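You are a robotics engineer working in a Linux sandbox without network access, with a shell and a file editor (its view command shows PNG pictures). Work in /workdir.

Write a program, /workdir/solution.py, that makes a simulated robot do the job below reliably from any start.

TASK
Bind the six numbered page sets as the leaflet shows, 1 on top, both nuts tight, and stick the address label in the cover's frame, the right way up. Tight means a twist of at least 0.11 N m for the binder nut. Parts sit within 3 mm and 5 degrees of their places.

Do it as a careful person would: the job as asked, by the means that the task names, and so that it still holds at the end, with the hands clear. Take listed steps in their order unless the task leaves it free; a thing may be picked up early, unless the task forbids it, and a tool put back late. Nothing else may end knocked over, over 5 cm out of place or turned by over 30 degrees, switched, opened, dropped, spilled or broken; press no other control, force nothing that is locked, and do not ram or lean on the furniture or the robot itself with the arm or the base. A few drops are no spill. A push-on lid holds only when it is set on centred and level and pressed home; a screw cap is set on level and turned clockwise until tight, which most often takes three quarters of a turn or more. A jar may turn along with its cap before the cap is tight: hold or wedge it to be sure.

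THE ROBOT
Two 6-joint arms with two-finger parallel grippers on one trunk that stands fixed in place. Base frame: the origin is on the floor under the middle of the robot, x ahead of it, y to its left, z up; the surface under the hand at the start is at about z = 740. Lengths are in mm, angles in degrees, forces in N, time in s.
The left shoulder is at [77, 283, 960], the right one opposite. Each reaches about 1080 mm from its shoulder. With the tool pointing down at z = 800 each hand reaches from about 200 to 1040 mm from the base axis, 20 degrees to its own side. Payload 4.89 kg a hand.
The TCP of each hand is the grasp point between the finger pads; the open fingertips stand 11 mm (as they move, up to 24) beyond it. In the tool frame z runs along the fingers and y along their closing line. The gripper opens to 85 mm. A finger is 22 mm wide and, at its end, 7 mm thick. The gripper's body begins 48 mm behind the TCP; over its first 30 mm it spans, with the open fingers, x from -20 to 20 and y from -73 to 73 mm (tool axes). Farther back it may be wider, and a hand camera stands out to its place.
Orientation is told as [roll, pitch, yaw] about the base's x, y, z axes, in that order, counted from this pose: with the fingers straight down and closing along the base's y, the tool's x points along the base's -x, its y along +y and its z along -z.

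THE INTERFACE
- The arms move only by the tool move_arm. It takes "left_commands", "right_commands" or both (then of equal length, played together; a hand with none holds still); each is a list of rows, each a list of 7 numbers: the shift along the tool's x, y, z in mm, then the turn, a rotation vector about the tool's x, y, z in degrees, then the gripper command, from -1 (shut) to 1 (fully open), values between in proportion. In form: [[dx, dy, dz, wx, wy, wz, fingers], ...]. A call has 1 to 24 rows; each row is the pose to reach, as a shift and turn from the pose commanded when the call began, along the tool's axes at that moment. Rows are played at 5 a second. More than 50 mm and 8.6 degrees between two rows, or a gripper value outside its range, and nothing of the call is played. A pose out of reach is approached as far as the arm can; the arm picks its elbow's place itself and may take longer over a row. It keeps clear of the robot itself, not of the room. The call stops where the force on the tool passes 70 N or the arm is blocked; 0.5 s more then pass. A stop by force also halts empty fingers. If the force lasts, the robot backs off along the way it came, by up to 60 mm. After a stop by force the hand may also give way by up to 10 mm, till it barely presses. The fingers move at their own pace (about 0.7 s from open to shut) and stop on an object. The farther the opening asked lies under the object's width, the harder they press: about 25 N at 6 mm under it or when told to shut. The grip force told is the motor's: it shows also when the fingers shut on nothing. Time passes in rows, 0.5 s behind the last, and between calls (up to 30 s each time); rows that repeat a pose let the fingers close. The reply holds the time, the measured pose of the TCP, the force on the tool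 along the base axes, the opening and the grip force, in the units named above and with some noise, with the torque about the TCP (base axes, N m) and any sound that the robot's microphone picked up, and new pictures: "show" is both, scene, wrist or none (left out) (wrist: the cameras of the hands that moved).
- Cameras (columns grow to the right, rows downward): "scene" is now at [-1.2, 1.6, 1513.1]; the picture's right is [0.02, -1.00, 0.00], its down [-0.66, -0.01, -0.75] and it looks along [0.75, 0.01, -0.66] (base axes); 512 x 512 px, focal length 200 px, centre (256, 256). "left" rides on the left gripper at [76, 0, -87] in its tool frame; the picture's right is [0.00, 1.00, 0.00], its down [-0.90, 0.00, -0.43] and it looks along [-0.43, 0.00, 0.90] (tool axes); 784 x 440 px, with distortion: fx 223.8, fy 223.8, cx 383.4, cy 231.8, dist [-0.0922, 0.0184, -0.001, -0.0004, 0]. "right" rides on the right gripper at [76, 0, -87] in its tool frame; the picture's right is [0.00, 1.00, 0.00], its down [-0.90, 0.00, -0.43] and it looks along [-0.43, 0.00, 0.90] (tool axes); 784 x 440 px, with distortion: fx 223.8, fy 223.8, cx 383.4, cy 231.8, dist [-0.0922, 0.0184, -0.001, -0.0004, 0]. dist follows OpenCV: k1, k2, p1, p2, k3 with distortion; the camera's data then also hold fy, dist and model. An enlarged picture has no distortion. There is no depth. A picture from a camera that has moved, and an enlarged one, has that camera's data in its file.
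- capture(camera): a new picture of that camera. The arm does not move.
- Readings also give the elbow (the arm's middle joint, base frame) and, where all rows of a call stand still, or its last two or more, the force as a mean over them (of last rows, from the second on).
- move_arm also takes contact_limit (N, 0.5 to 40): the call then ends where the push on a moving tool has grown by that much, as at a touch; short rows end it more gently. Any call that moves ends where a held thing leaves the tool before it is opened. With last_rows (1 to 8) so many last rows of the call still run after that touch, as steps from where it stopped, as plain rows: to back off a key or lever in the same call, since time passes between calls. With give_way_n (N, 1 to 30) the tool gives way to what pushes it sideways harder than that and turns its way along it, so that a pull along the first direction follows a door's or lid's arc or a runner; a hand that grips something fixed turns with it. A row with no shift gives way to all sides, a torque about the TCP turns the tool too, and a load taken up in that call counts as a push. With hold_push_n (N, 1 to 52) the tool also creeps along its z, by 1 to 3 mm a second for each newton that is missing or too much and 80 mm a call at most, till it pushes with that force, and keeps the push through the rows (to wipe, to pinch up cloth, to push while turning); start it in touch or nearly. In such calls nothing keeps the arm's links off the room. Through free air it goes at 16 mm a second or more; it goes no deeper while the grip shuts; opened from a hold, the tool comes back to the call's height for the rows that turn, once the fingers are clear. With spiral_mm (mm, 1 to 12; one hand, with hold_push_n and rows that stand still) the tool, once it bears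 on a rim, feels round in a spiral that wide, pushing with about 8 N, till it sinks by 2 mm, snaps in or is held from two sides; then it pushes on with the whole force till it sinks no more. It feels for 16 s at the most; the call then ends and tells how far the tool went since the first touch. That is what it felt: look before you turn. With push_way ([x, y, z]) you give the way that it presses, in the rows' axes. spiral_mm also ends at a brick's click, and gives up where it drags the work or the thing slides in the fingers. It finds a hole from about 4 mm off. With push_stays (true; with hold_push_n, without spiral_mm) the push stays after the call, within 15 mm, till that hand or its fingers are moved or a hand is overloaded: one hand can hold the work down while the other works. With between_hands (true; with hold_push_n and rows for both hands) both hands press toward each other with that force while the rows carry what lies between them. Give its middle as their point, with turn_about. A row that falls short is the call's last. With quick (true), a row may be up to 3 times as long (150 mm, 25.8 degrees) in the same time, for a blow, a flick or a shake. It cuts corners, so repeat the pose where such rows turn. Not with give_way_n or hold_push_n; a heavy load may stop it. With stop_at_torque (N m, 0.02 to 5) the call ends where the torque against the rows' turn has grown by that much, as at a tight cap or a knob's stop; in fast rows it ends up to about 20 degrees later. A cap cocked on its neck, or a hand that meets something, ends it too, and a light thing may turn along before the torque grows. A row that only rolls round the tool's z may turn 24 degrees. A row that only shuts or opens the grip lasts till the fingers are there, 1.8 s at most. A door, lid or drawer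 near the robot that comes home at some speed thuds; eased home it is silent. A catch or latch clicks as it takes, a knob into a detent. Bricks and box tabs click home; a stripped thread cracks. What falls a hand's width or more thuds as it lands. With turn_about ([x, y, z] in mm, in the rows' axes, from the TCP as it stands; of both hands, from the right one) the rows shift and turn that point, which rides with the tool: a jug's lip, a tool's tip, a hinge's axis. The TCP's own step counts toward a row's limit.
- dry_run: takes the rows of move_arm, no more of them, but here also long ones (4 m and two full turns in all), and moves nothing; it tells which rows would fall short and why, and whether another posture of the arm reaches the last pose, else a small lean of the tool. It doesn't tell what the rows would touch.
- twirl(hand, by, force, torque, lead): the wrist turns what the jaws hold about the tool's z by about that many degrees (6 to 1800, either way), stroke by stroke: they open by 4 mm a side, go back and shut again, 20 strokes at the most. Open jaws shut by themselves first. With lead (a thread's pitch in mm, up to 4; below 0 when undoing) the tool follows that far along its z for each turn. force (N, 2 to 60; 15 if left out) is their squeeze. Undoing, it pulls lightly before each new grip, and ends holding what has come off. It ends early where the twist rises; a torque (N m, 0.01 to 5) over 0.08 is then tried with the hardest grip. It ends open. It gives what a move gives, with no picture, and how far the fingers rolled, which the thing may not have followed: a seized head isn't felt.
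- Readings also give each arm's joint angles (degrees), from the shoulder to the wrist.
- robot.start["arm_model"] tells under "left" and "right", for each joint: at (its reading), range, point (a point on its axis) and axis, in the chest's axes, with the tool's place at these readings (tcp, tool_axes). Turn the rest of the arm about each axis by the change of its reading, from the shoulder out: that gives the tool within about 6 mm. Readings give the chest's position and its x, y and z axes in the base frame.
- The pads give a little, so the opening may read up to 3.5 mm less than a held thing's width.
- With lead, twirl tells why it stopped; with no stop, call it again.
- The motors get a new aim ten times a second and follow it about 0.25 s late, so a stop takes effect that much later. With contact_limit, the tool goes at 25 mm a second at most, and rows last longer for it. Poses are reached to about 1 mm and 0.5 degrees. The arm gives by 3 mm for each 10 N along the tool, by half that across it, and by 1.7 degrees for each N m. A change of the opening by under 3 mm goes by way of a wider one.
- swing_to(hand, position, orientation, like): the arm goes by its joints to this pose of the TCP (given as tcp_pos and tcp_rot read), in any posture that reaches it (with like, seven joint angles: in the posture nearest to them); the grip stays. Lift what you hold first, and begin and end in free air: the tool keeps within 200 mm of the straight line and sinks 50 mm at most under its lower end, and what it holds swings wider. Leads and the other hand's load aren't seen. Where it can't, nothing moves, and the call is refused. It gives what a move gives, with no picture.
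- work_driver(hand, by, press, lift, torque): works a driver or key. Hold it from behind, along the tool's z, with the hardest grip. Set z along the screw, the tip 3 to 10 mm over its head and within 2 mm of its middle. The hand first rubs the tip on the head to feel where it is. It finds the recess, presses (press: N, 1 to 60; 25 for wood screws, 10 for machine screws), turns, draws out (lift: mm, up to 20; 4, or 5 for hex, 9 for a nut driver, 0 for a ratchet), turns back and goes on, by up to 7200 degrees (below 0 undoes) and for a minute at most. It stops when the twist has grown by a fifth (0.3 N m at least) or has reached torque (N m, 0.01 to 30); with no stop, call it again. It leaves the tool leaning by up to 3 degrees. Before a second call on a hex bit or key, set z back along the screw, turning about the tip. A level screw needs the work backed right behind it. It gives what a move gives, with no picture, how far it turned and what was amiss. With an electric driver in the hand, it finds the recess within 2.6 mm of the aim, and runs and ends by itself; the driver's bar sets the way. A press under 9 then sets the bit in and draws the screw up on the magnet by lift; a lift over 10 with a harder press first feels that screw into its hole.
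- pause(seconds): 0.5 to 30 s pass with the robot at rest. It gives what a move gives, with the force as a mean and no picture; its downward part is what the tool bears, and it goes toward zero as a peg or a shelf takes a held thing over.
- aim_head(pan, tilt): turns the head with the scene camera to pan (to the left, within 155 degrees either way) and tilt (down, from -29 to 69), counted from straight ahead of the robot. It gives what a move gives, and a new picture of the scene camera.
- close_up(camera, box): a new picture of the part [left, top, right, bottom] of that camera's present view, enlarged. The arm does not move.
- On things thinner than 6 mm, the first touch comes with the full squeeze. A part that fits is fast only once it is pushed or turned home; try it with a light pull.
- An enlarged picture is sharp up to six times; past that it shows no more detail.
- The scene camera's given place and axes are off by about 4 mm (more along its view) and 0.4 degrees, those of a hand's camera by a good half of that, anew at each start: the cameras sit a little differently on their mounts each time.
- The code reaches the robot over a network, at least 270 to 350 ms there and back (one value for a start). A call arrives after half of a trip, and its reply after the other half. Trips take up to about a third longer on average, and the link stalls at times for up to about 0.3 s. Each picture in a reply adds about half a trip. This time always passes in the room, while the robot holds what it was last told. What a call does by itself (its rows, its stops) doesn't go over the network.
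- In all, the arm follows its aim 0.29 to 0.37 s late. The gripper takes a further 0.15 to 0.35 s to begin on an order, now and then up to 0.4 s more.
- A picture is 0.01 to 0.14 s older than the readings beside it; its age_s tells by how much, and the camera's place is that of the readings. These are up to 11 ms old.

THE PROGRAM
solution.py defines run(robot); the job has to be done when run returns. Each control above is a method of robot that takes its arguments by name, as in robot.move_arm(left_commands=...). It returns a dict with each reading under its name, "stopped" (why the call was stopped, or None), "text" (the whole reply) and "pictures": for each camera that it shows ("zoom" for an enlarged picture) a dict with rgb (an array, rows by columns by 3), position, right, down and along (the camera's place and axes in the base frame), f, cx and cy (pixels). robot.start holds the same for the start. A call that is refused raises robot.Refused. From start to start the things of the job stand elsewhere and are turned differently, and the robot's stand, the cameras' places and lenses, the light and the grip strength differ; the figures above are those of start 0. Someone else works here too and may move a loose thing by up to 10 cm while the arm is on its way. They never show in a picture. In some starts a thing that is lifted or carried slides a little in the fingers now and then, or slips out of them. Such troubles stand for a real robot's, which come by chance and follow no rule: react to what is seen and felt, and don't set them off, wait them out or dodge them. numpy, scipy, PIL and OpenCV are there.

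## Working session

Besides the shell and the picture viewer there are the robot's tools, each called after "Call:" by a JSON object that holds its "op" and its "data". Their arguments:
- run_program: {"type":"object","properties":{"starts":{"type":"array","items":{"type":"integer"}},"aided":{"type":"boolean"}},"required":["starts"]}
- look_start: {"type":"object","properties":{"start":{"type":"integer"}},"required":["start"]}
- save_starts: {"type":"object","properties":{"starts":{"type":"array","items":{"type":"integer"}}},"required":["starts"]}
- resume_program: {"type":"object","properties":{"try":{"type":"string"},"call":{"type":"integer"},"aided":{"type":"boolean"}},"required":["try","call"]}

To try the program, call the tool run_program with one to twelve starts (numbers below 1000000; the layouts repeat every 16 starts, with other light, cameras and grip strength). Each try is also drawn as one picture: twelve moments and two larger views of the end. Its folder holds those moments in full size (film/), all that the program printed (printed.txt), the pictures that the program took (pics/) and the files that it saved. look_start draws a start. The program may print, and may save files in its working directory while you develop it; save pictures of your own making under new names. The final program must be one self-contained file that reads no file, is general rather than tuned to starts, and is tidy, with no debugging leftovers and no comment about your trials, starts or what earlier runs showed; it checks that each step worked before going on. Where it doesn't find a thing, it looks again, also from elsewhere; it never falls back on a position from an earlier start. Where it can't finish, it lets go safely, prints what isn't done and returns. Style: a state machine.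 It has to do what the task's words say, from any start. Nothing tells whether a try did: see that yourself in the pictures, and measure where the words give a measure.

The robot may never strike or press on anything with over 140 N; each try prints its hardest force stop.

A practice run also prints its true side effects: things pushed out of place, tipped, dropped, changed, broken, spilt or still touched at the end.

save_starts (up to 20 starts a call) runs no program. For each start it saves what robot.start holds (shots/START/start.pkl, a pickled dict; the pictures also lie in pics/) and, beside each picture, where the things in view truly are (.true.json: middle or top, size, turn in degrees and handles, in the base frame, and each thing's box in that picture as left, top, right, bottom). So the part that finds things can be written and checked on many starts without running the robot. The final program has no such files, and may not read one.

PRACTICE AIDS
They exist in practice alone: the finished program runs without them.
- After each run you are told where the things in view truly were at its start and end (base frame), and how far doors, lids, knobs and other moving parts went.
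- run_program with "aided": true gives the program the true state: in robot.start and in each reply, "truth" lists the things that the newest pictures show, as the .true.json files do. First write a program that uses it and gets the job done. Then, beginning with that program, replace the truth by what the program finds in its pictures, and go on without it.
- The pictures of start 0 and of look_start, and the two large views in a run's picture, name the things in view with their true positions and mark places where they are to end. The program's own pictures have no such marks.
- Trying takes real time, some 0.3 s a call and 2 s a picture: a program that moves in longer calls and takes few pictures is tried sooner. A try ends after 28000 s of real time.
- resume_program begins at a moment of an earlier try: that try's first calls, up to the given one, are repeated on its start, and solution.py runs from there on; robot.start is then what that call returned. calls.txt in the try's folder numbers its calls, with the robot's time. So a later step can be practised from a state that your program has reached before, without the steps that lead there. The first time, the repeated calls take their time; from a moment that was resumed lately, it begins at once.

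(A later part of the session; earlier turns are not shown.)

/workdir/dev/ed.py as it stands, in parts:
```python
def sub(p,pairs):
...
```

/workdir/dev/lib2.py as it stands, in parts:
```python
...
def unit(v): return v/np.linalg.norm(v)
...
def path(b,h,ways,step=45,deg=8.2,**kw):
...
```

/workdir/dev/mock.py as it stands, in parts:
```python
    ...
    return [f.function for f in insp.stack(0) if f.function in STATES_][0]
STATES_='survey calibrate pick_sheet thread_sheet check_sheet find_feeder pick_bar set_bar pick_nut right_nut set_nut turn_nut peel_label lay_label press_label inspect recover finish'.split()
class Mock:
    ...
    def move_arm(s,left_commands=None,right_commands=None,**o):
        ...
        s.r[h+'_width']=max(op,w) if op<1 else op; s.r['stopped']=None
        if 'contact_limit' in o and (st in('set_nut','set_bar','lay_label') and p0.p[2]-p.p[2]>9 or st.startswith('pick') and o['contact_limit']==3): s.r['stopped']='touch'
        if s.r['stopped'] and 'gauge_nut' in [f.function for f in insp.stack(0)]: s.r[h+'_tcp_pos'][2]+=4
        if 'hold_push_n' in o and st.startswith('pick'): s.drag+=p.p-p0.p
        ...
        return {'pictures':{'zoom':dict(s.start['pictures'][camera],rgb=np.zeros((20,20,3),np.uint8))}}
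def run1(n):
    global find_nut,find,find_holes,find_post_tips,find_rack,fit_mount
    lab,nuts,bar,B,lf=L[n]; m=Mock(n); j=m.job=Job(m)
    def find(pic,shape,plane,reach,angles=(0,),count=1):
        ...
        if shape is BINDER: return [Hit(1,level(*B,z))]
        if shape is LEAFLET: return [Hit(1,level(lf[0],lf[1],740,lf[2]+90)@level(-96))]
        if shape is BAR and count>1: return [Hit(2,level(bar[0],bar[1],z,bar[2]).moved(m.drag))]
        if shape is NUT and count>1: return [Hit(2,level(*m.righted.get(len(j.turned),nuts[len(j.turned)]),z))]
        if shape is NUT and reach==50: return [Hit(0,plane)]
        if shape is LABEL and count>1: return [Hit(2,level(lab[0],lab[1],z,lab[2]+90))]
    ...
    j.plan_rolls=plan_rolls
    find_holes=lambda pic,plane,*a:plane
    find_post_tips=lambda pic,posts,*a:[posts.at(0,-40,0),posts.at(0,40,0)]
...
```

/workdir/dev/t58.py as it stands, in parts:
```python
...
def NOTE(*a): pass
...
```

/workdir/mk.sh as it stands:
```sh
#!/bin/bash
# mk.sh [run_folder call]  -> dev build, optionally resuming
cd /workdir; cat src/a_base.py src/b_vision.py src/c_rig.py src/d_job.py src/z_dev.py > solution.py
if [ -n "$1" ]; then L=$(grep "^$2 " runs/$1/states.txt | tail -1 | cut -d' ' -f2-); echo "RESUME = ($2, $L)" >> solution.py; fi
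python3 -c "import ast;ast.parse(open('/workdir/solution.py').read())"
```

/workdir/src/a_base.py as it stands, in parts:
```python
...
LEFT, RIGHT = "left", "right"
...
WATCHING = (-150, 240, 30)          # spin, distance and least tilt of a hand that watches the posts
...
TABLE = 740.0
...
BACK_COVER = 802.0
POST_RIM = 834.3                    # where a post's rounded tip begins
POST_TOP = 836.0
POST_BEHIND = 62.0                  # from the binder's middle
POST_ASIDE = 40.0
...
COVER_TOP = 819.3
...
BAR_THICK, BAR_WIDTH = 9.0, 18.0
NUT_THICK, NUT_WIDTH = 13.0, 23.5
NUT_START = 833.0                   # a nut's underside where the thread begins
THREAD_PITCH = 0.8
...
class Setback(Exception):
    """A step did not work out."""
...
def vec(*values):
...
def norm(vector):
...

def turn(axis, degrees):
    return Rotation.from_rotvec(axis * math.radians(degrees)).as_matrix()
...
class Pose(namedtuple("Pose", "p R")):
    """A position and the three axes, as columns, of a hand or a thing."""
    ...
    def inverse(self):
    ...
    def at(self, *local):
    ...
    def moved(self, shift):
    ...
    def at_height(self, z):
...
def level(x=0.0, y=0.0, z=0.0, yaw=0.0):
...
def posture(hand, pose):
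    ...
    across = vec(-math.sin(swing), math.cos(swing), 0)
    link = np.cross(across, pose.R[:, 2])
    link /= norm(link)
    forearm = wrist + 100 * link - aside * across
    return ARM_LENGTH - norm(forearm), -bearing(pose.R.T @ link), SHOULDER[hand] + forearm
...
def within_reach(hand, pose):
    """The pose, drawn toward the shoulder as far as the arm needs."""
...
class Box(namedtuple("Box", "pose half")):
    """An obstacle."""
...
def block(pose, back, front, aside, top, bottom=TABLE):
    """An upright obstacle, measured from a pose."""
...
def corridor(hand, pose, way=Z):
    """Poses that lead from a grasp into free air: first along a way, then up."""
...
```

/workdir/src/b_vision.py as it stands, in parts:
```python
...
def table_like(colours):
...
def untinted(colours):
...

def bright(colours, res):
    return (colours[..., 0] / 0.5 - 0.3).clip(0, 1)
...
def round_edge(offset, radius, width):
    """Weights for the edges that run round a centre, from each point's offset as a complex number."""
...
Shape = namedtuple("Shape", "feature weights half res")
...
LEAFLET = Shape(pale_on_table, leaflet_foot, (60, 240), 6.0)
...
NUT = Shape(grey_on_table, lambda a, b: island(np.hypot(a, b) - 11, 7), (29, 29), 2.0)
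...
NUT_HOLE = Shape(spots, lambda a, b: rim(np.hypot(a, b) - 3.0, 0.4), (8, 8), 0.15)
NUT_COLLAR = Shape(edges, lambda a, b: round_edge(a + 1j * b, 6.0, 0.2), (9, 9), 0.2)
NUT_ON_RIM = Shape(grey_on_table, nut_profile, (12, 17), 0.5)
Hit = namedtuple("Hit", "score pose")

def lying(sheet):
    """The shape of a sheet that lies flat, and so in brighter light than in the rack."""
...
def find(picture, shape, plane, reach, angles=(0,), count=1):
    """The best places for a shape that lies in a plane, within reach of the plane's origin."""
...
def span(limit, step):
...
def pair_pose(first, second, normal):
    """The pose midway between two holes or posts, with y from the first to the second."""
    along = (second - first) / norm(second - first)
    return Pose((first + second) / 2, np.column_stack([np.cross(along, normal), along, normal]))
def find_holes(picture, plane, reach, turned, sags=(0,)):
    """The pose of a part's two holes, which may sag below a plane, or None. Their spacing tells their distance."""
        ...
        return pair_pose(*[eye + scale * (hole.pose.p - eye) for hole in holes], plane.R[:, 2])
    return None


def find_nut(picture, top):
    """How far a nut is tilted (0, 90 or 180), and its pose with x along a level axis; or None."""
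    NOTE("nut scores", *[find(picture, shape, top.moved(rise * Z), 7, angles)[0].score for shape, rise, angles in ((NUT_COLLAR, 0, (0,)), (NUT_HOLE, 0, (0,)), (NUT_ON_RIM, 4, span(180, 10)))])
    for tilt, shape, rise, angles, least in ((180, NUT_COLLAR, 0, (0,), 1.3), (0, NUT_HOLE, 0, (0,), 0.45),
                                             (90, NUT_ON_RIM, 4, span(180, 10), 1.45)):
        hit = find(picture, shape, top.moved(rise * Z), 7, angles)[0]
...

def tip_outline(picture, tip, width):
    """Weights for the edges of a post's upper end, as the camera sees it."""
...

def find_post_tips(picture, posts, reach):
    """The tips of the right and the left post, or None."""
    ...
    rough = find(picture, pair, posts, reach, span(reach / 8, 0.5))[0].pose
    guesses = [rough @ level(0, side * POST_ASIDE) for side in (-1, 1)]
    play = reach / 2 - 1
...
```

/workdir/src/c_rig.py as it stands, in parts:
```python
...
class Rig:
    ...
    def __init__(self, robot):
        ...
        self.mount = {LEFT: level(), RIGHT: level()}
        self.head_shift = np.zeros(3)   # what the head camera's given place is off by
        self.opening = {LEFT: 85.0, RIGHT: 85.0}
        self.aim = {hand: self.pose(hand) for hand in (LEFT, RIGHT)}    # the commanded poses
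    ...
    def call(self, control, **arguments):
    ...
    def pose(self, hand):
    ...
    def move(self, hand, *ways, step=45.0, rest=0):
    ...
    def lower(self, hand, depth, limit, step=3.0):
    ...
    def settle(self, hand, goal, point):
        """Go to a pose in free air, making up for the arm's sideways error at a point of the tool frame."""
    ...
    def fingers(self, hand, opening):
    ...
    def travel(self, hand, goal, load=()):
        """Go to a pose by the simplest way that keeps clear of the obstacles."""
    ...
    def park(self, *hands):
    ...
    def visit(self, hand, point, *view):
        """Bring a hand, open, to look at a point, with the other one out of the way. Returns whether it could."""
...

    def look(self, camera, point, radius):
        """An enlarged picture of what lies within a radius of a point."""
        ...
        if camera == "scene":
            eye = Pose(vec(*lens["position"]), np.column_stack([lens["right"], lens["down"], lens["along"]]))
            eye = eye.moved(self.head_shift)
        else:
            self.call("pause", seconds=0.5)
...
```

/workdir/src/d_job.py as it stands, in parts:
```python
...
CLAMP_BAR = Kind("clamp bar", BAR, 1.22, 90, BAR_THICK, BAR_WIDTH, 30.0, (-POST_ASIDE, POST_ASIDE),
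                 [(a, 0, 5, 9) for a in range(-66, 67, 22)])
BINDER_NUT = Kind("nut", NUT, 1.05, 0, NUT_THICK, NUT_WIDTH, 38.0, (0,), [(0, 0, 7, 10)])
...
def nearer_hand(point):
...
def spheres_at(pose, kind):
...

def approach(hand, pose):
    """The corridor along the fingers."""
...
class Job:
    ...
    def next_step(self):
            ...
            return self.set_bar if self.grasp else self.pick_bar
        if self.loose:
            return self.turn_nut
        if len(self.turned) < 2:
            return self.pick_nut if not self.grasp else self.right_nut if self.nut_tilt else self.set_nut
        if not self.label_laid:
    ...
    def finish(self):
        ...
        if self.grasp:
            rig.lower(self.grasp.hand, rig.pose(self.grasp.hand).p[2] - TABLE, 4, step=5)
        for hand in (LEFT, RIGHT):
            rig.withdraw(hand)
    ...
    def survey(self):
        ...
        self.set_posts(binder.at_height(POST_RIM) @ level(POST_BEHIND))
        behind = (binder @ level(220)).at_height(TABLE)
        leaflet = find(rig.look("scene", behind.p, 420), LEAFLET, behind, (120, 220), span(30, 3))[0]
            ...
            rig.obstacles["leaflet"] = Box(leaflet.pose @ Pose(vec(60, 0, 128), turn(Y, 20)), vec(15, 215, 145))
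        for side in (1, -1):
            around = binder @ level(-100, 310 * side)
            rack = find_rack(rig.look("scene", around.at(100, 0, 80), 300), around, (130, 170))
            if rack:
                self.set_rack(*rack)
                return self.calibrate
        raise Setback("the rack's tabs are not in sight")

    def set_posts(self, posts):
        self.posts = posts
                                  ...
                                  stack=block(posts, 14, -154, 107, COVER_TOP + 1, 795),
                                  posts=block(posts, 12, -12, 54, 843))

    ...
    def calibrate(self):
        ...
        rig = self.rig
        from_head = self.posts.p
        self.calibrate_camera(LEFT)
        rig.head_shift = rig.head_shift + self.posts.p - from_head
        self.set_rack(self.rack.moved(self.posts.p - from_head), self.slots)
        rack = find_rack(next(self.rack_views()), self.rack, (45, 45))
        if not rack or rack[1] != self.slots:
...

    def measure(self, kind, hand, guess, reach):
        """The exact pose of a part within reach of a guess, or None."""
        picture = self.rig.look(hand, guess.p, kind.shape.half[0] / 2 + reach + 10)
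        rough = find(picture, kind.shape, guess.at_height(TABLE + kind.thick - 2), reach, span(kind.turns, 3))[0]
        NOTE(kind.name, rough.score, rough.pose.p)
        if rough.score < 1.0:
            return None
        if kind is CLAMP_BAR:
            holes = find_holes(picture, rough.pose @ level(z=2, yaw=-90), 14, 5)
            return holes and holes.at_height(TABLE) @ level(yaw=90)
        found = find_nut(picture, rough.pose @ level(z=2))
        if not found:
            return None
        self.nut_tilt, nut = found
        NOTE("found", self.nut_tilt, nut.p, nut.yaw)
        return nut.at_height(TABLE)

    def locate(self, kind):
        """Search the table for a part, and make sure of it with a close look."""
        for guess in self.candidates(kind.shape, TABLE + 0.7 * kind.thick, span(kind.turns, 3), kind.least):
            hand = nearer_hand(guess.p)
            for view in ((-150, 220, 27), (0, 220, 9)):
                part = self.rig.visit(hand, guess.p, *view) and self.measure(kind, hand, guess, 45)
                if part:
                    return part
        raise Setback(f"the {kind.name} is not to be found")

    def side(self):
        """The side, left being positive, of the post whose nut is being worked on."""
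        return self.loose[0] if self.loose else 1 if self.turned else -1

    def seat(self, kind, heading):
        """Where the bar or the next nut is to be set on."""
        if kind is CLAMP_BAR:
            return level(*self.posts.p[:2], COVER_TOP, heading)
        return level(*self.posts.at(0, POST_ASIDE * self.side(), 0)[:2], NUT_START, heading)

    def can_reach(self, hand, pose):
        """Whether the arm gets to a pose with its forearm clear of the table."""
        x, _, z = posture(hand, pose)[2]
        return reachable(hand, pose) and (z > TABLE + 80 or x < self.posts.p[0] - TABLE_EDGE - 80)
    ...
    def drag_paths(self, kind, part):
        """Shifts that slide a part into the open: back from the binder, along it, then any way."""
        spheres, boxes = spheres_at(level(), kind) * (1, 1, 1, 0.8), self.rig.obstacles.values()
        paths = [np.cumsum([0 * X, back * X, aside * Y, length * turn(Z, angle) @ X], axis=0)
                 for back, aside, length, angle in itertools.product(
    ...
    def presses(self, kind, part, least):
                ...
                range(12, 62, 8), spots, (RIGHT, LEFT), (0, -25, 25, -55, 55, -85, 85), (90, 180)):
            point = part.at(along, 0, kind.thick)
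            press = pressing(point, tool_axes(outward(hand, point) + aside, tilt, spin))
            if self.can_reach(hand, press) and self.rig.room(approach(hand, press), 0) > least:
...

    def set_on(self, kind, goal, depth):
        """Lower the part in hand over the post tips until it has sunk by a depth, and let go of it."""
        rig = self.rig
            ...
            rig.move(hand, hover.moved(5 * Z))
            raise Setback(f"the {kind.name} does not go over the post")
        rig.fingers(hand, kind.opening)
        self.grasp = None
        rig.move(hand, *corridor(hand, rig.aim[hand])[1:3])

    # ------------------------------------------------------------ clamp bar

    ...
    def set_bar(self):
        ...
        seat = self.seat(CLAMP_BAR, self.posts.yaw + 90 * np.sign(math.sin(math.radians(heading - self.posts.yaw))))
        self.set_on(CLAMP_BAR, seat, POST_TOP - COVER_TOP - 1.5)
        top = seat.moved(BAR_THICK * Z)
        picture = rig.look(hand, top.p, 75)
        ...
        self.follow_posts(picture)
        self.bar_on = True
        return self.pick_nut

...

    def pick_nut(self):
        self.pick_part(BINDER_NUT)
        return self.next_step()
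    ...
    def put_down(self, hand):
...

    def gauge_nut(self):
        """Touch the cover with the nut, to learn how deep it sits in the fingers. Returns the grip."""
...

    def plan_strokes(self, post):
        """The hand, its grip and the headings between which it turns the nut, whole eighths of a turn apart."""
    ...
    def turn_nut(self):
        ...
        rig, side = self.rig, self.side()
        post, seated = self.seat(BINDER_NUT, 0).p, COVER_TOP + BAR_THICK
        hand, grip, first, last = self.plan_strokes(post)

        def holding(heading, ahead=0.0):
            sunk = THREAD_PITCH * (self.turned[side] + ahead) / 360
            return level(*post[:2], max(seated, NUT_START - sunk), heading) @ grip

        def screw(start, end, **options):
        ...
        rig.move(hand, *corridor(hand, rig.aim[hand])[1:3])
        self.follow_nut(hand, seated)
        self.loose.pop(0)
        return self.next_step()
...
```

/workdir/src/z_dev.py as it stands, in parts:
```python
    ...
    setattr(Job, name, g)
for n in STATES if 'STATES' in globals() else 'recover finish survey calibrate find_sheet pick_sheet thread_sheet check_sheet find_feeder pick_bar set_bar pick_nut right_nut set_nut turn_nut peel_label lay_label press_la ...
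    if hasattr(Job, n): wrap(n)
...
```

```bash
cd /workdir/dev; cat ed.py; cp -r ../src /workdir/dev/src_052; cat > /tmp/e.py <<'EOF'
import sys; sys.path.insert(0,'/workdir/dev')
from ed import sub
sub('b_vision.py',[
('''def bright(colours, res):''','''def grey_on_cover(colours, res):
    return 2 * (1 - table_like(colours)) * untinted(colours) - 1


def bright(colours, res):'''),
('''NUT_COLLAR = Shape(''','''NUT_OUTLINE = Shape(edges, lambda a, b: round_edge(a + 1j * b, 11.6, 0.4), (14, 14), 0.25)
NUT_COLLAR = Shape('''),
('''def lying(sheet):''','''def against_ground(shape, place):
    """A shape as it stands out at a place, which is over the table or over the cover."""
    return shape._replace(feature=grey_on_cover) if place.p[2] > BACK_COVER else shape


def lying(sheet):'''),
('''(NUT_ON_RIM, 4, span(180, 10)))])''','''(against_ground(NUT_ON_RIM, top), 4, span(180, 10)))])'''),
('''(90, NUT_ON_RIM, 4, span(180, 10), 1.45)):''','''(90, against_ground(NUT_ON_RIM, top), 4, span(180, 10), 1.45)):'''),
('''def tip_outline(''','''def find_nut_on_post(picture, top):
    """The pose of the top of a nut that sits on a post, or None."""
    outline, hole = (find(picture, shape, top, 7)[0] for shape in (NUT_OUTLINE, NUT_HOLE))
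    NOTE("nut on post", outline.score, hole.score, hole.pose.p - top.p, outline.pose.p - top.p)
    return hole.pose if outline.score > 0.75 and hole.score > 0.4 else None


def tip_outline('''),
('''def find_post_tips(picture, posts, reach):''','''def find_post_tip(picture, guess, reach):
    """The pose of a bare post's tip, or None."""
    tip = find(picture, Shape(edges, tip_outline(picture, guess, 0.15), (7, 7), 0.15), guess, reach)[0]
    NOTE("tip", tip.score, tip.pose.p - guess.p)
    return tip.pose if tip.score > 1.4 else None


def find_post_tips(picture, posts, reach):'''),
(('''    guesses = [rough @ level(0, side * POST_ASIDE)''','''    return None


def tab_map'''),'''    tips = [find_post_tip(picture, rough @ level(0, side * POST_ASIDE), reach / 2 - 1) for side in (-1, 1)]
    if all(tips) and abs(norm(tips[1].p - tips[0].p) - 2 * POST_ASIDE) < 9:
        return [tip.p for tip in tips]
'''),
])
sub('a_base.py',[('''def turn(axis, degrees):''','''def unit(vector):
    return vector / norm(vector)


def turn(axis, degrees):'''),
('''    link = np.cross(across, pose.R[:, 2])
    link /= norm(link)
''','''    link = unit(np.cross(across, pose.R[:, 2]))
''')])
sub('b_vision.py',[('''(second - first) / norm(second - first)''','unit(second - first)')])
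sub('c_rig.py',[
('''        self.head_shift = np.zeros(3)   # what the head camera's given place is off by
''','''        self.head_turn = np.eye(3)      # what the head camera's given axes are off by
'''),
('''    def look(self, camera''','''    def head(self):
        lens = self.lens["scene"]
        axes = np.column_stack([lens["right"], lens["down"], lens["along"]])
        return Pose(vec(*lens["position"]), self.head_turn @ axes)

    def correct_head(self, seen, measured):
        """Turn the head camera's axes so that a point it saw falls where a hand has measured it."""
        eye = self.head().p
        self.head_turn = turn(np.cross(unit(seen - eye), unit(measured - eye)), math.degrees(1)) @ self.head_turn

    def look(self, camera'''),
('''            eye = Pose(vec(*lens["position"]), np.column_stack([lens["right"], lens["down"], lens["along"]]))
            eye = eye.moved(self.head_shift)
''','''            eye = self.head()
''')])
sub('d_job.py',[
('''        if self.loose:
            return self.turn_nut
        if len(self.turned) < 2:
            return self.pick_nut if not''','''        if self.loose or len(self.turned) < 2:
            return self.check_post if not'''),
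(('''        behind = (binder @ level(220))''','''        for side in (1, -1):
            around'''),'''        self.find_leaflet()
'''),
('''    def set_posts(self, posts):''','''    def find_leaflet(self):
        """The leaflet stands behind the binder, leaning back."""
        behind = (self.posts @ level(160)).at_height(TABLE)
        foot = find(self.rig.look("scene", behind.p, 420), LEAFLET, behind, (120, 220), span(30, 3))[0]
        if foot.score > 0.5:
            self.rig.obstacles["leaflet"] = Box(foot.pose @ Pose(vec(58, 0, 128), turn(Y, 20)), vec(15, 215, 145))

    def set_posts(self, posts):'''),
('''                                  posts=block(''','''                                  bar=block(posts, 9, -9, 75, COVER_TOP + BAR_THICK),
                                  posts=block('''),
('''        from_head = self.posts.p
        self.calibrate_camera(LEFT)
        rig.head_shift = rig.head_shift + self.posts.p - from_head
        self.set_rack(self.rack.moved(self.posts.p - from_head), self.slots)
''','''        from_head = self.posts
        self.calibrate_camera(LEFT)
        rig.correct_head(*[posts.at(-POST_BEHIND, 0, BACK_COVER - POST_RIM) for posts in (from_head, self.posts)])
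        self.set_rack(self.rack.moved(self.posts.p - from_head.p), self.slots)
'''),
('''        self.set_rack(*rack)
        self.calibrate_camera(RIGHT)''','''        self.set_rack(*rack)
        rig.park(LEFT)
        self.find_leaflet()
        self.calibrate_camera(RIGHT)'''),
(('''    def measure(self, kind''','''    def seat(self'''),'''    def measure(self, kind, hand, guess, reach):
        """The exact pose of a part's underside within reach of a guess, or None."""
        picture = self.rig.look(hand, guess.p, kind.shape.half[0] / 2 + reach + 10)
        face = guess.moved((kind.thick - 2) * Z)
        rough = find(picture, against_ground(kind.shape, guess), face, reach, span(kind.turns, 3))[0]
        NOTE(kind.name, rough.score, rough.pose.p)
        if rough.score < 1.0:
            return None
        if kind is CLAMP_BAR:
            holes = find_holes(picture, rough.pose @ level(z=2, yaw=-90), 14, 5)
            return holes and holes.at_height(guess.p[2]) @ level(yaw=90)
        found = find_nut(picture, rough.pose @ level(z=2))
        if not found:
            return None
        self.nut_tilt, nut = found
        NOTE("found", self.nut_tilt, nut.p, nut.yaw)
        return nut.at_height(guess.p[2])

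    def guesses(self, kind):
        """Places where a part may lie. A nut that has fallen onto the cover comes before those on the table."""
        rig, rise = self.rig, 0.7 * kind.thick
        cover = (self.posts @ level(-83)).at_height(COVER_TOP + rise)
        if kind is BINDER_NUT and rig.visit(RIGHT, cover.p, *WATCHING):
            hit = find(rig.look(RIGHT, cover.p, 125), against_ground(NUT, cover), cover, (62, 104))[0]
            NOTE("on cover", hit.score, hit.pose.p)
            if hit.score > kind.least:
                rig.obstacles["stack"] = block(self.posts, 14, -154, 107, COVER_TOP - 11, 795)  # admits the fingertips
                yield hit.pose.at_height(COVER_TOP)
        for place in self.candidates(kind.shape, TABLE + rise, span(kind.turns, 3), kind.least):
            yield place.at_height(TABLE)

    def locate(self, kind):
        """Search for a part, and make sure of it with a close look."""
        for guess in self.guesses(kind):
            hand = nearer_hand(guess.p)
            for view in ((-150, 229, 27), (0, 229, 9)):
                part = self.rig.visit(hand, guess.p, *view) and self.measure(kind, hand, guess, 45)
                if part:
                    return part
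        raise Setback(f"the {kind.name} is not to be found")

    def side(self):
        """The side, left being positive, of the post whose nut is being worked on."""
        return self.loose[0] if self.loose else 1 if -1 in self.turned else -1

'''),
('''        spheres, boxes = spheres_at(level(), kind) * (1, 1, 1, 0.8), self.rig.obstacles.values()
''','''        if part.p[2] > BACK_COVER:
            yield np.array([0 * X, -45 * X])
            return
        spheres, boxes = spheres_at(level(), kind) * (1, 1, 1, 0.8), self.rig.obstacles.values()
'''),
('''            point = part.at(along, 0, kind.thick)
''','''            point = part.at(along, 0, NUT_WIDTH if self.nut_tilt == 90 else kind.thick)
'''),
('''.p[2] - TABLE
        self.grasp = grasp._replace''','''.p[2] - part.p[2]
        self.grasp = grasp._replace'''),
('''    def set_on(self, kind, goal, depth):
        """Lower the part in hand over the post tips until it has sunk by a depth, and let go of it."""''','''    def lower_on(self, kind, goal, depth):
        """Lower the part in hand over the post tips until it has sunk by a depth."""'''),
('''does not go over the post")
        rig.fingers(hand, kind.opening)
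''','''does not go over the post")

    def let_go(self, kind):
        rig, hand = self.rig, self.grasp.hand
        rig.fingers(hand, kind.opening)
'''),
('''        self.set_on(CLAMP_BAR, seat, POST_TOP - COVER_TOP - 1.5)
''','''        self.lower_on(CLAMP_BAR, seat, POST_TOP - COVER_TOP - 1.5)
        self.let_go(CLAMP_BAR)
'''),
('''        self.bar_on = True
        return self.pick_nut''','''        self.bar_on = True
        return self.check_post'''),
('''    def pick_nut(self):
''','''    def check_post(self):
        """See whether the post that is being worked on is bare or has its nut, and where it now stands."""
        rig, side = self.rig, self.side()
        post = self.posts @ level(0, side * POST_ASIDE)
        rig.visit(RIGHT, self.posts.p, *WATCHING)
        picture = rig.look(RIGHT, post.p, 30)
        nut = find_nut_on_post(picture, post.at_height(nut_height(self.turned.get(side, 0)) + NUT_THICK))
        seen = nut or find_post_tip(picture, post, 7)
        if not seen:
            raise Setback("the post is not in sight")
        self.set_posts(self.posts.moved((seen.p - post.p) * (1, 1, 0)))
        if not nut:
            self.turned.pop(side, None)
            self.loose = []
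        elif side not in self.turned:
            self.loose = [side, -side, side] if self.turned else [side]     # tightening one nut eases the other
            self.turned[side] = 0.0
        return self.turn_nut if nut else self.pick_nut

    def pick_nut(self):
'''),
(('''    def gauge_nut(self):''','''    def plan_strokes'''),'''    def see_held_nut(self, guess):
        """The pose of the nut in hand, given its height."""
        top = guess @ level(z=NUT_THICK)
        hole = find(self.rig.look(self.grasp.hand, top.p, 25), NUT_HOLE, top, 8)[0]
        NOTE("nut in hand", hole.score, top.inverse().at(*hole.pose.p))
        if hole.score < 0.3:
            raise Setback("the nut's hole is not in sight")
        return hole.pose @ level(z=-NUT_THICK)

    def gauge_nut(self):
        """Touch the cover with the nut and look at it there, to learn how it sits in the fingers."""
        rig = self.rig
        hand, grip, _, heading = self.grasp
        ways = corridor(hand, self.seat(BINDER_NUT, heading).at_height(COVER_TOP).moved(-45 * X) @ grip)
        rig.travel(hand, ways[3], spheres_at(grip.inverse(), BINDER_NUT))
        rig.move(hand, ways[2], ways[1], ways[0].moved(10 * Z))
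        if rig.lower(hand, 18, 3, step=2) is None:
            raise Setback("the nut does not meet the cover")
        NOTE("gauge", rig.pose(hand).p[2] - ways[0].p[2])
        nut = self.see_held_nut((rig.pose(hand) @ grip.inverse()).at_height(COVER_TOP))
        self.grasp = self.grasp._replace(grip=nut.inverse() @ rig.pose(hand))
        rig.move(hand, ways[0].moved(34 * Z))

    def set_nut(self):
        self.gauge_nut()
        hand, grip, _, heading = self.grasp
        seat = self.seat(BINDER_NUT, heading)
        self.rig.move(hand, seat.moved(20 * Z) @ grip)
        self.lower_on(BINDER_NUT, seat, POST_TOP - NUT_START)
        nut = self.rig.pose(hand) @ grip.inverse()
        if norm(self.see_held_nut(nut).p - nut.p) > 1.2:
            raise Setback("the nut has slid in the fingers")
        self.let_go(BINDER_NUT)
        return self.check_post

'''),
('''        post, seated = self.seat(BINDER_NUT, 0).p, COVER_TOP + BAR_THICK
''','''        post = self.seat(BINDER_NUT, 0).p
'''),
('''            sunk = THREAD_PITCH * (self.turned[side] + ahead) / 360
            return level(*post[:2], max(seated, NUT_START - sunk), heading) @ grip
''','''            return level(*post[:2], nut_height(self.turned[side] + ahead), heading) @ grip
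'''),
('''        self.follow_nut(hand, seated)
''',''),
('''def approach(hand, pose):''','''def nut_height(turned):
    """Of a nut's underside, when it has been turned that far onto its post."""
    return max(COVER_TOP + BAR_THICK, NUT_START - THREAD_PITCH * turned / 360)


def approach(hand, pose):'''),
])
EOF
python3 /tmp/e.py; cd ..; ./mk.sh; grep -n -A14 "^def find_post_tips" solution.py; grep -n -A16 "def survey" solution.py
```

```text
def sub(p,pairs):
    p='/workdir/src/'+p
    s=open(p).read()
    for a,b in pairs:
        if isinstance(a,tuple):
            assert s.count(a[0])==1,(p,a,s.count(a[0]))
            i=s.index(a[0]); j=s.index(a[1],i) if a[1] else len(s); s=s[:i]+b+s[j:]
        else:
            assert s.count(a)==1,(p,a,s.count(a)); s=s.replace(a,b)
    open(p,'w').write(s)
520:def find_post_tips(picture, posts, reach):
521-    """The tips of the right and the left post, or None."""
522-    right, left = (tip_outline(picture, posts @ level(0, side * POST_ASIDE), 0.5) for side in (-1, 1))
523-    pair = Shape(edges, lambda a, b: right(a, b + POST_ASIDE) + left(a, b - POST_ASIDE), (8, 48), 0.3)
524-    rough = find(picture, pair, posts, reach, span(reach / 8, 0.5))[0].pose
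525-    tips = [find_post_tip(picture, rough @ level(0, side * POST_ASIDE), reach / 2 - 1) for side in (-1, 1)]
526-    if all(tips) and abs(norm(tips[1].p - tips[0].p) - 2 * POST_ASIDE) < 9:
527-        return [tip.p for tip in tips]
528-    return None
529-
530-
531-def tab_map(picture, rack, sheet, slot, a, b):
532-    """How well a sheet's tab, or the cover's upper edge, shows over a slot, were the rack shifted by a, b."""
533-    tab = sheet.tab_aside is not None
534-    height = FIRST_SLOT_TOP + slot * SLOT_RISE + (TAB_HEIGHT / 2 if tab else -6)
951:    def survey(self):
952-        rig = self.rig
953-        for hand in (LEFT, RIGHT):
954-            rig.move(hand, within_reach(hand, rig.aim[hand].at_height(1160)), rig.home(hand))
955-        rig.aim_head(0, 42)
956-        binder = next(self.candidates(BINDER, BACK_COVER, span(15, 1), 0.5), None)
957-        if not binder:
958-            raise Setback("the binder is not in sight")
959-        self.set_posts(binder.at_height(POST_RIM) @ level(POST_BEHIND))
960-        self.find_leaflet()
961-        for side in (1, -1):
962-            around = binder @ level(-100, 310 * side)
963-            rack = find_rack(rig.look("scene", around.at(100, 0, 80), 300), around, (130, 170))
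964-            if rack:
965-                self.set_rack(*rack)
966-                return self.calibrate
967-        raise Setback("the rack's tabs are not in sight")
```

```bash
cd /workdir; cat > solution.py <<'EOF'
def run(robot):
    print(robot.start['right_tcp_pos'], robot.start['stopped'])
    r = robot.capture(camera='right')
    for t in r.get('truth', []):
        if 'nut' in t['name']:
            print(t['name'], t['centre'], t['yaw'], t['tilt'], t['foot_top_z'])
EOF
```

```text
(no output)
```

Call:
{"op": "resume_program", "data": {"try": "052_start250", "call": 251, "aided": true}}

```text
start 250: the program ran to its end; ended at 481 s after 1 calls; force stops 0; side effects: pb cover is still touched; pb nut0 is still touched; picture: runs/055_start250/film.png
truly, at the start (base frame, mm): red page set middle [755.0, 90.0, 839.0], turned -90.0 degrees; orange page set middle [857.0, 90.0, 851.0], turned -90.0 degrees; yellow page set middle [687.0, 90.0, 831.0], turned -90.0 degrees; green page set middle [823.0, 90.0, 847.0], turned -90.0 degrees; blue page set middle [721.0, 90.0, 835.0], turned -90.0 degrees; purple page set middle [789.0, 90.0, 843.0], turned -90.0 degrees; front cover middle [891.0, 90.0, 846.0], turned -90.0 degrees; address label middle [743.0, -595.0, 815.0], turned -75.0 degrees; clamp bar middle [931.0, -78.0, 744.0], turned 104.0 degrees; binder nut middle [843.0, -450.0, 746.0], turned -95.0 degrees; binder nut middle [765.0, -377.0, 746.0], turned 75.0 degrees; post binder middle [810.0, -200.0, 818.0], turned -90.0 degrees; label feeder middle [790.0, -582.0, 777.0], turned -75.0 degrees
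truly, at the end (base frame, mm): red page set middle [801.0, -199.0, 816.0], turned -90.0 degrees; orange page set middle [800.0, -199.0, 814.0], turned -90.0 degrees; yellow page set middle [800.0, -199.0, 811.0], turned -90.0 degrees; green page set middle [799.0, -200.0, 809.0], turned -90.0 degrees; blue page set middle [799.0, -200.0, 807.0], turned -90.0 degrees; purple page set middle [800.0, -200.0, 804.0], turned -90.0 degrees; front cover middle [810.0, -199.0, 818.0], turned -90.0 degrees; address label middle [743.0, -595.0, 815.0], turned -75.0 degrees; clamp bar middle [872.0, -201.0, 824.0], turned -90.0 degrees; binder nut middle [827.0, -238.0, 829.0], turned -100.0 degrees; binder nut middle [765.0, -377.0, 746.0], turned 75.0 degrees; post binder middle [809.0, -200.0, 818.0], turned -90.0 degrees; leaflet middle [1147.0, -293.0, 873.0], turned -85.0 degrees; label feeder middle [790.0, -582.0, 777.0], turned -75.0 degrees
[826.8, -238.5, 843.3] stopped in row 8 (right hand): the force on the tool changed by as much as was asked; the commanded pose now lies on the row's line, as far along as the tool got
binder nut [827.0, -238.0, 829.0] -100.0 1 [822.0, 836.0]
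binder nut [765.0, -377.0, 746.0] 75.0 0 [740.0, 753.0]
```

```bash
cd /workdir; cp dev/final_052.py solution.py
```

```text
(no output)
```

```bash
cd /workdir/dev; cat > /tmp/e.py <<'EOF'
import sys; sys.path.insert(0,'/workdir/dev')
from ed import sub
sub('d_job.py',[
(('''    def see_held_nut(self''','''    def plan_strokes'''),'''    def nut_grip(self, guess):
        """The grip on the nut in hand, as its hole shows it. A nut that sits badly is put down on the cover."""
        rig = self.rig
        hand, planned, _, heading = self.grasp
        top = guess @ level(z=NUT_THICK)
        hole = find(rig.look(hand, top.p, 25), NUT_HOLE, top, 8)[0]
        grip = (hole.pose @ level(z=-NUT_THICK)).inverse() @ rig.pose(hand)
        NOTE("nut in hand", hole.score, planned.p - grip.p)
        if hole.score < 0.5 or norm(grip.p - planned.p) > 6:
            above = self.seat(BINDER_NUT, heading).moved(20 * Z) @ planned
            rig.move(hand, above, above.moved(-70 * X), step=10)
            self.put_down(hand)
            raise Setback("the nut sits badly in the fingers")
        return grip

    def gauge_nut(self, seat):
        """Touch the post's tip with the nut's collar, to learn how deep it sits in the fingers. Returns the grip."""
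        rig = self.rig
        hand, grip = self.grasp[:2]
        grip = self.nut_grip(rig.pose(hand) @ grip.inverse())
        rig.settle(hand, seat.at_height(POST_TOP + 8) @ grip @ level(y=4), grip.inverse().p)
        if rig.lower(hand, 16, 3, step=2) is None:
            raise Setback("the nut does not meet the post")
        return self.nut_grip((rig.pose(hand) @ grip.inverse()).at_height(POST_TOP))

    def set_nut(self):
        rig = self.rig
        hand, grip, _, heading = self.grasp
        seat = self.seat(BINDER_NUT, heading)
        ways = corridor(hand, seat @ grip)
        rig.travel(hand, ways[2], spheres_at(grip.inverse(), BINDER_NUT))
        rig.move(hand, ways[1])
        grip = self.gauge_nut(seat)
        self.lower_on(BINDER_NUT, seat, grip, POST_TOP - NUT_START)
        nut = rig.pose(hand) @ grip.inverse()
        if norm(self.nut_grip(nut).p - grip.p) > 1.2 or nut.p[2] < NUT_START - 2.5:
            raise Setback("the nut has slid in the fingers")
        self.let_go(BINDER_NUT)
        return self.check_post

'''),
('''    def lower_on(self, kind, goal, depth):''','''    def lower_on(self, kind, goal, grip, depth):'''),
('''by a depth."""
        rig = self.rig
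        hand, grip = self.grasp[:2]
''','''by a depth."""
        rig, hand = self.rig, self.grasp.hand
'''),
('''self.lower_on(CLAMP_BAR, seat, POST''','''self.lower_on(CLAMP_BAR, seat, self.grasp.grip, POST'''),
])
s=open('/workdir/dev/mock.py').read()
s=s.replace("def run1(n):\n    global find_nut,","def run1(n):\n    global find_nut_on_post,find_nut,")
s=s.replace("    find_holes=lambda","    m.set=0\n    _lg=j.let_go\n    def let_go(k): m.set+=k is BINDER_NUT; _lg(k)\n    j.let_go=let_go\n    find_nut_on_post=lambda pic,top: top if j.loose or m.set>len(j.turned) else None\n    find_holes=lambda")
s=s.replace("level(-96)","level(-90+float(os.environ.get('LEAF',0)))")
s=s.replace("        if shape is NUT and reach==50","        if reach==(62,104):\n            c=eval(os.environ.get('COVER','None'))\n            return [Hit(2,(j.posts@level(*c)).at_height(z).moved(m.drag*(c[0]>-30)))] if c and not j.turned and not m.righted else [Hit(0,plane)]\n        if shape is NUT and reach==50")
s=s.replace("s.r[h+'_tcp_pos'][2]+=4","s.r[h+'_tcp_pos'][2]+=8\n        elif s.r['stopped'] and st=='set_nut': s.r[h+'_tcp_pos'][2]+=4")
s=s.replace("'survey calibrate","'survey check_post calibrate")
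s=s.replace("if 'contact_limit' in o and (st","if 'contact_limit' in o and 'settle' not in [f.function for f in insp.stack(0)] and (st")
open('/workdir/dev/mock.py','w').write(s)
s=open('/workdir/src/z_dev.py').read().replace("set_bar pick_nut","set_bar check_post pick_nut"); open('/workdir/src/z_dev.py','w').write(s)
EOF
python3 /tmp/e.py; (timeout 500 python3 mock.py 0 2 3 4 5 6 7 8 > /tmp/m1.txt 2>&1 &) ; timeout 500 python3 mock.py 9 10 11 12 13 14 15 | cut -c1-330; for l in -5 0 5; do LEAF=$l timeout 100 python3 mock.py 1 | cut -c1-330; done; cut -c1-330 /tmp/m1.txt
```

```text
The binder is bound and labelled.
9 [0. 0. 0.] t 871 calls 321 looks 84 cpu 4 {('thread_sheet', 'wrist1'): 15, ('pick_sheet', 'rack'): 5, ('set_bar', 'bar'): -8, ('set_nut', 'bar'): 2, ('turn_nut', 'bar'): 2, ('peel_label', 'feeder'): 5, ('lay_label', 'HANDS'): 15}
The binder is bound and labelled.
10 [  12. -325.    0.] t 914 calls 330 looks 89 cpu 5 {('thread_sheet', 'wrist1'): 16, ('pick_sheet', 'rack'): 5, ('pick_bar', 'cradle'): 5, ('set_bar', 'bar'): -8, ('set_nut', 'bar'): 2, ('turn_nut', 'bar'): 2, ('peel_label', 'feeder'): 5, ('lay_label', 'HANDS'): 13}
The binder is bound and labelled.
11 [0. 0. 0.] t 1020 calls 385 looks 84 cpu 4 {('thread_sheet', 'wrist1'): 15, ('pick_sheet', 'rack'): 5, ('set_bar', 'bar'): -8, ('set_nut', 'bar'): 3, ('turn_nut', 'bar'): 3, ('peel_label', 'feeder'): 5, ('lay_label', 'HANDS'): 15}
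The binder is bound and labelled.
12 [-35. -61.   0.] t 973 calls 361 looks 89 cpu 6 {('thread_sheet', 'wrist1'): 15, ('pick_sheet', 'rack'): 5, ('set_bar', 'bar'): -8, ('set_nut', 'bar'): 3, ('turn_nut', 'bar'): 2, ('peel_label', 'feeder'): 5, ('lay_label', 'HANDS'): 16}
The binder is bound and labelled.
13 [0. 0. 0.] t 870 calls 321 looks 84 cpu 4 {('thread_sheet', 'wrist1'): 15, ('pick_sheet', 'rack'): 5, ('set_bar', 'bar'): -8, ('set_nut', 'bar'): 2, ('turn_nut', 'bar'): 2, ('peel_label', 'feeder'): 5, ('lay_label', 'HANDS'): 15}
The binder is bound and labelled.
14 [0. 0. 0.] t 939 calls 351 looks 84 cpu 4 {('thread_sheet', 'wrist1'): 15, ('pick_sheet', 'rack'): 5, ('set_bar', 'bar'): -8, ('set_nut', 'bar'): 3, ('turn_nut', 'bar'): 2, ('peel_label', 'feeder'): 5, ('lay_label', 'HANDS'): 14}
The binder is bound and labelled.
15 [0. 0. 0.] t 877 calls 321 looks 84 cpu 3 {('thread_sheet', 'wrist1'): 16, ('pick_sheet', 'rack'): 5, ('set_bar', 'bar'): -8, ('set_nut', 'bar'): 2, ('turn_nut', 'bar'): 2, ('peel_label', 'feeder'): 5, ('lay_label', 'HANDS'): 14}
The binder is bound and labelled.
1 [-138. -197.    0.] t 1036 calls 375 looks 94 cpu 6 {('thread_sheet', 'wrist1'): 14, ('pick_sheet', 'rack'): 5, ('set_bar', 'bar'): -8, ('set_nut', 'bar'): 3, ('turn_nut', 'bar'): 2, ('peel_label', 'feeder'): 5, ('lay_label', 'HANDS'): 19}
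The binder is bound and labelled.
1 [-138. -197.    0.] t 1036 calls 375 looks 94 cpu 6 {('thread_sheet', 'wrist1'): 14, ('pick_sheet', 'rack'): 5, ('set_bar', 'bar'): -8, ('set_nut', 'bar'): 3, ('turn_nut', 'bar'): 2, ('peel_label', 'feeder'): 5, ('lay_label', 'HANDS'): 19}
The binder is bound and labelled.
1 [-138. -197.    0.] t 1036 calls 375 looks 94 cpu 7 {('thread_sheet', 'wrist1'): 14, ('pick_sheet', 'rack'): 5, ('set_bar', 'bar'): -8, ('set_nut', 'bar'): 3, ('turn_nut', 'bar'): 2, ('peel_label', 'feeder'): 5, ('lay_label', 'HANDS'): 19}
The binder is bound and labelled.
0 [-35. -61.   0.] t 902 calls 329 looks 89 cpu 6 {('thread_sheet', 'wrist1'): 15, ('pick_sheet', 'rack'): 5, ('set_bar', 'bar'): -8, ('set_nut', 'bar'): 2, ('turn_nut', 'bar'): 2, ('peel_label', 'feeder'): 5, ('lay_label', 'HANDS'): 15}
The binder is bound and labelled.
2 [-35.  61.   0.] t 984 calls 362 looks 89 cpu 6 {('thread_sheet', 'wrist1'): 15, ('pick_sheet', 'rack'): 5, ('set_bar', 'bar'): -8, ('set_nut', 'bar'): 3, ('turn_nut', 'bar'): 2, ('peel_label', 'feeder'): 5, ('lay_label', 'HANDS'): 16}
The binder is bound and labelled.
3 [0. 0. 0.] t 884 calls 323 looks 84 cpu 4 {('thread_sheet', 'wrist1'): 15, ('pick_sheet', 'rack'): 5, ('set_bar', 'bar'): -8, ('set_nut', 'bar'): 2, ('turn_nut', 'bar'): 2, ('peel_label', 'feeder'): 5, ('lay_label', 'HANDS'): 15}
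The binder is bound and labelled.
4 [0. 0. 0.] t 878 calls 322 looks 84 cpu 3 {('thread_sheet', 'wrist1'): 15, ('pick_sheet', 'rack'): 5, ('set_bar', 'bar'): -8, ('set_nut', 'bar'): 2, ('turn_nut', 'bar'): 2, ('peel_label', 'feeder'): 5, ('lay_label', 'HANDS'): 15}
The binder is bound and labelled.
5 [0. 0. 0.] t 884 calls 323 looks 84 cpu 4 {('thread_sheet', 'wrist1'): 15, ('pick_sheet', 'rack'): 5, ('set_bar', 'bar'): -8, ('set_nut', 'bar'): 2, ('turn_nut', 'bar'): 2, ('peel_label', 'feeder'): 5, ('lay_label', 'HANDS'): 15}
The binder is bound and labelled.
6 [0. 0. 0.] t 944 calls 353 looks 84 cpu 4 {('thread_sheet', 'wrist1'): 15, ('pick_sheet', 'rack'): 5, ('set_bar', 'bar'): -8, ('set_nut', 'bar'): 3, ('turn_nut', 'bar'): 2, ('peel_label', 'feeder'): 5, ('lay_label', 'HANDS'): 16}
The binder is bound and labelled.
7 [-35.  61.   0.] t 990 calls 364 looks 89 cpu 6 {('thread_sheet', 'wrist1'): 15, ('pick_sheet', 'rack'): 5, ('set_bar', 'bar'): -8, ('set_nut', 'bar'): 2, ('turn_nut', 'bar'): 2, ('peel_label', 'feeder'): 5, ('lay_label', 'HANDS'): 16}
The binder is bound and labelled.
8 [0. 0. 0.] t 959 calls 357 looks 84 cpu 4 {('thread_sheet', 'wrist1'): 15, ('pick_sheet', 'rack'): 5, ('set_bar', 'bar'): -8, ('set_nut', 'bar'): 3, ('turn_nut', 'bar'): 2, ('peel_label', 'feeder'): 5, ('lay_label', 'HANDS'): 16}
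```

```bash
cd /workdir; cat > dev/exp_cover.py <<'EOF'

import os
RNG = np.random.default_rng(int.from_bytes(os.urandom(4), 'big'))
ATTEMPTS = 14
_set = Job.set_nut
COUNT = Counter()
def set_nut(self):
    rig = self.rig; hand, grip, _, heading = self.grasp
    COUNT['set'] += 1
    if COUNT['set'] <= 4 and rig.now['time'] < 900:
        at = self.posts.at_height(COVER_TOP + RNG.uniform(20, 45)).at(-RNG.uniform(15, 70), RNG.uniform(-65, 20), 0)
        pose = within_reach(hand, level(*at, heading) @ Pose(0 * X, turn(Y, -RNG.choice([0, 0, 25]))) @ grip)
        pose = pose.at_height(max(pose.p[2], 868))
        rig.travel(hand, corridor(hand, pose)[2], spheres_at(grip.inverse(), BINDER_NUT)); rig.move(hand, pose)
        rig.fingers(hand, 38); self.grasp = None; rig.call('pause', seconds=1.5); NOTE('DROPPED', at)
        raise Setback('dropped')
    return _set(self)
Job.set_nut = set_nut
_let = Job.let_go
def let_go(self, kind):
    if kind is BINDER_NUT:
        COUNT['let'] += 1
        if COUNT['let'] <= 2: raise Setback('forced')
        if COUNT['let'] == 3:
            self.grasp = self.grasp._replace(grip=self.grasp.grip.moved(6.8 * X)); raise Setback('forced bad')
    return _let(self, kind)
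Job.let_go = let_go
def turn_nut(self):
    self.loose = []
    return self.check_post if len(self.turned) < 2 else None
Job.turn_nut = turn_nut
EOF
./mk.sh; cat dev/exp_cover.py >> solution.py
```

```text
(no output)
```

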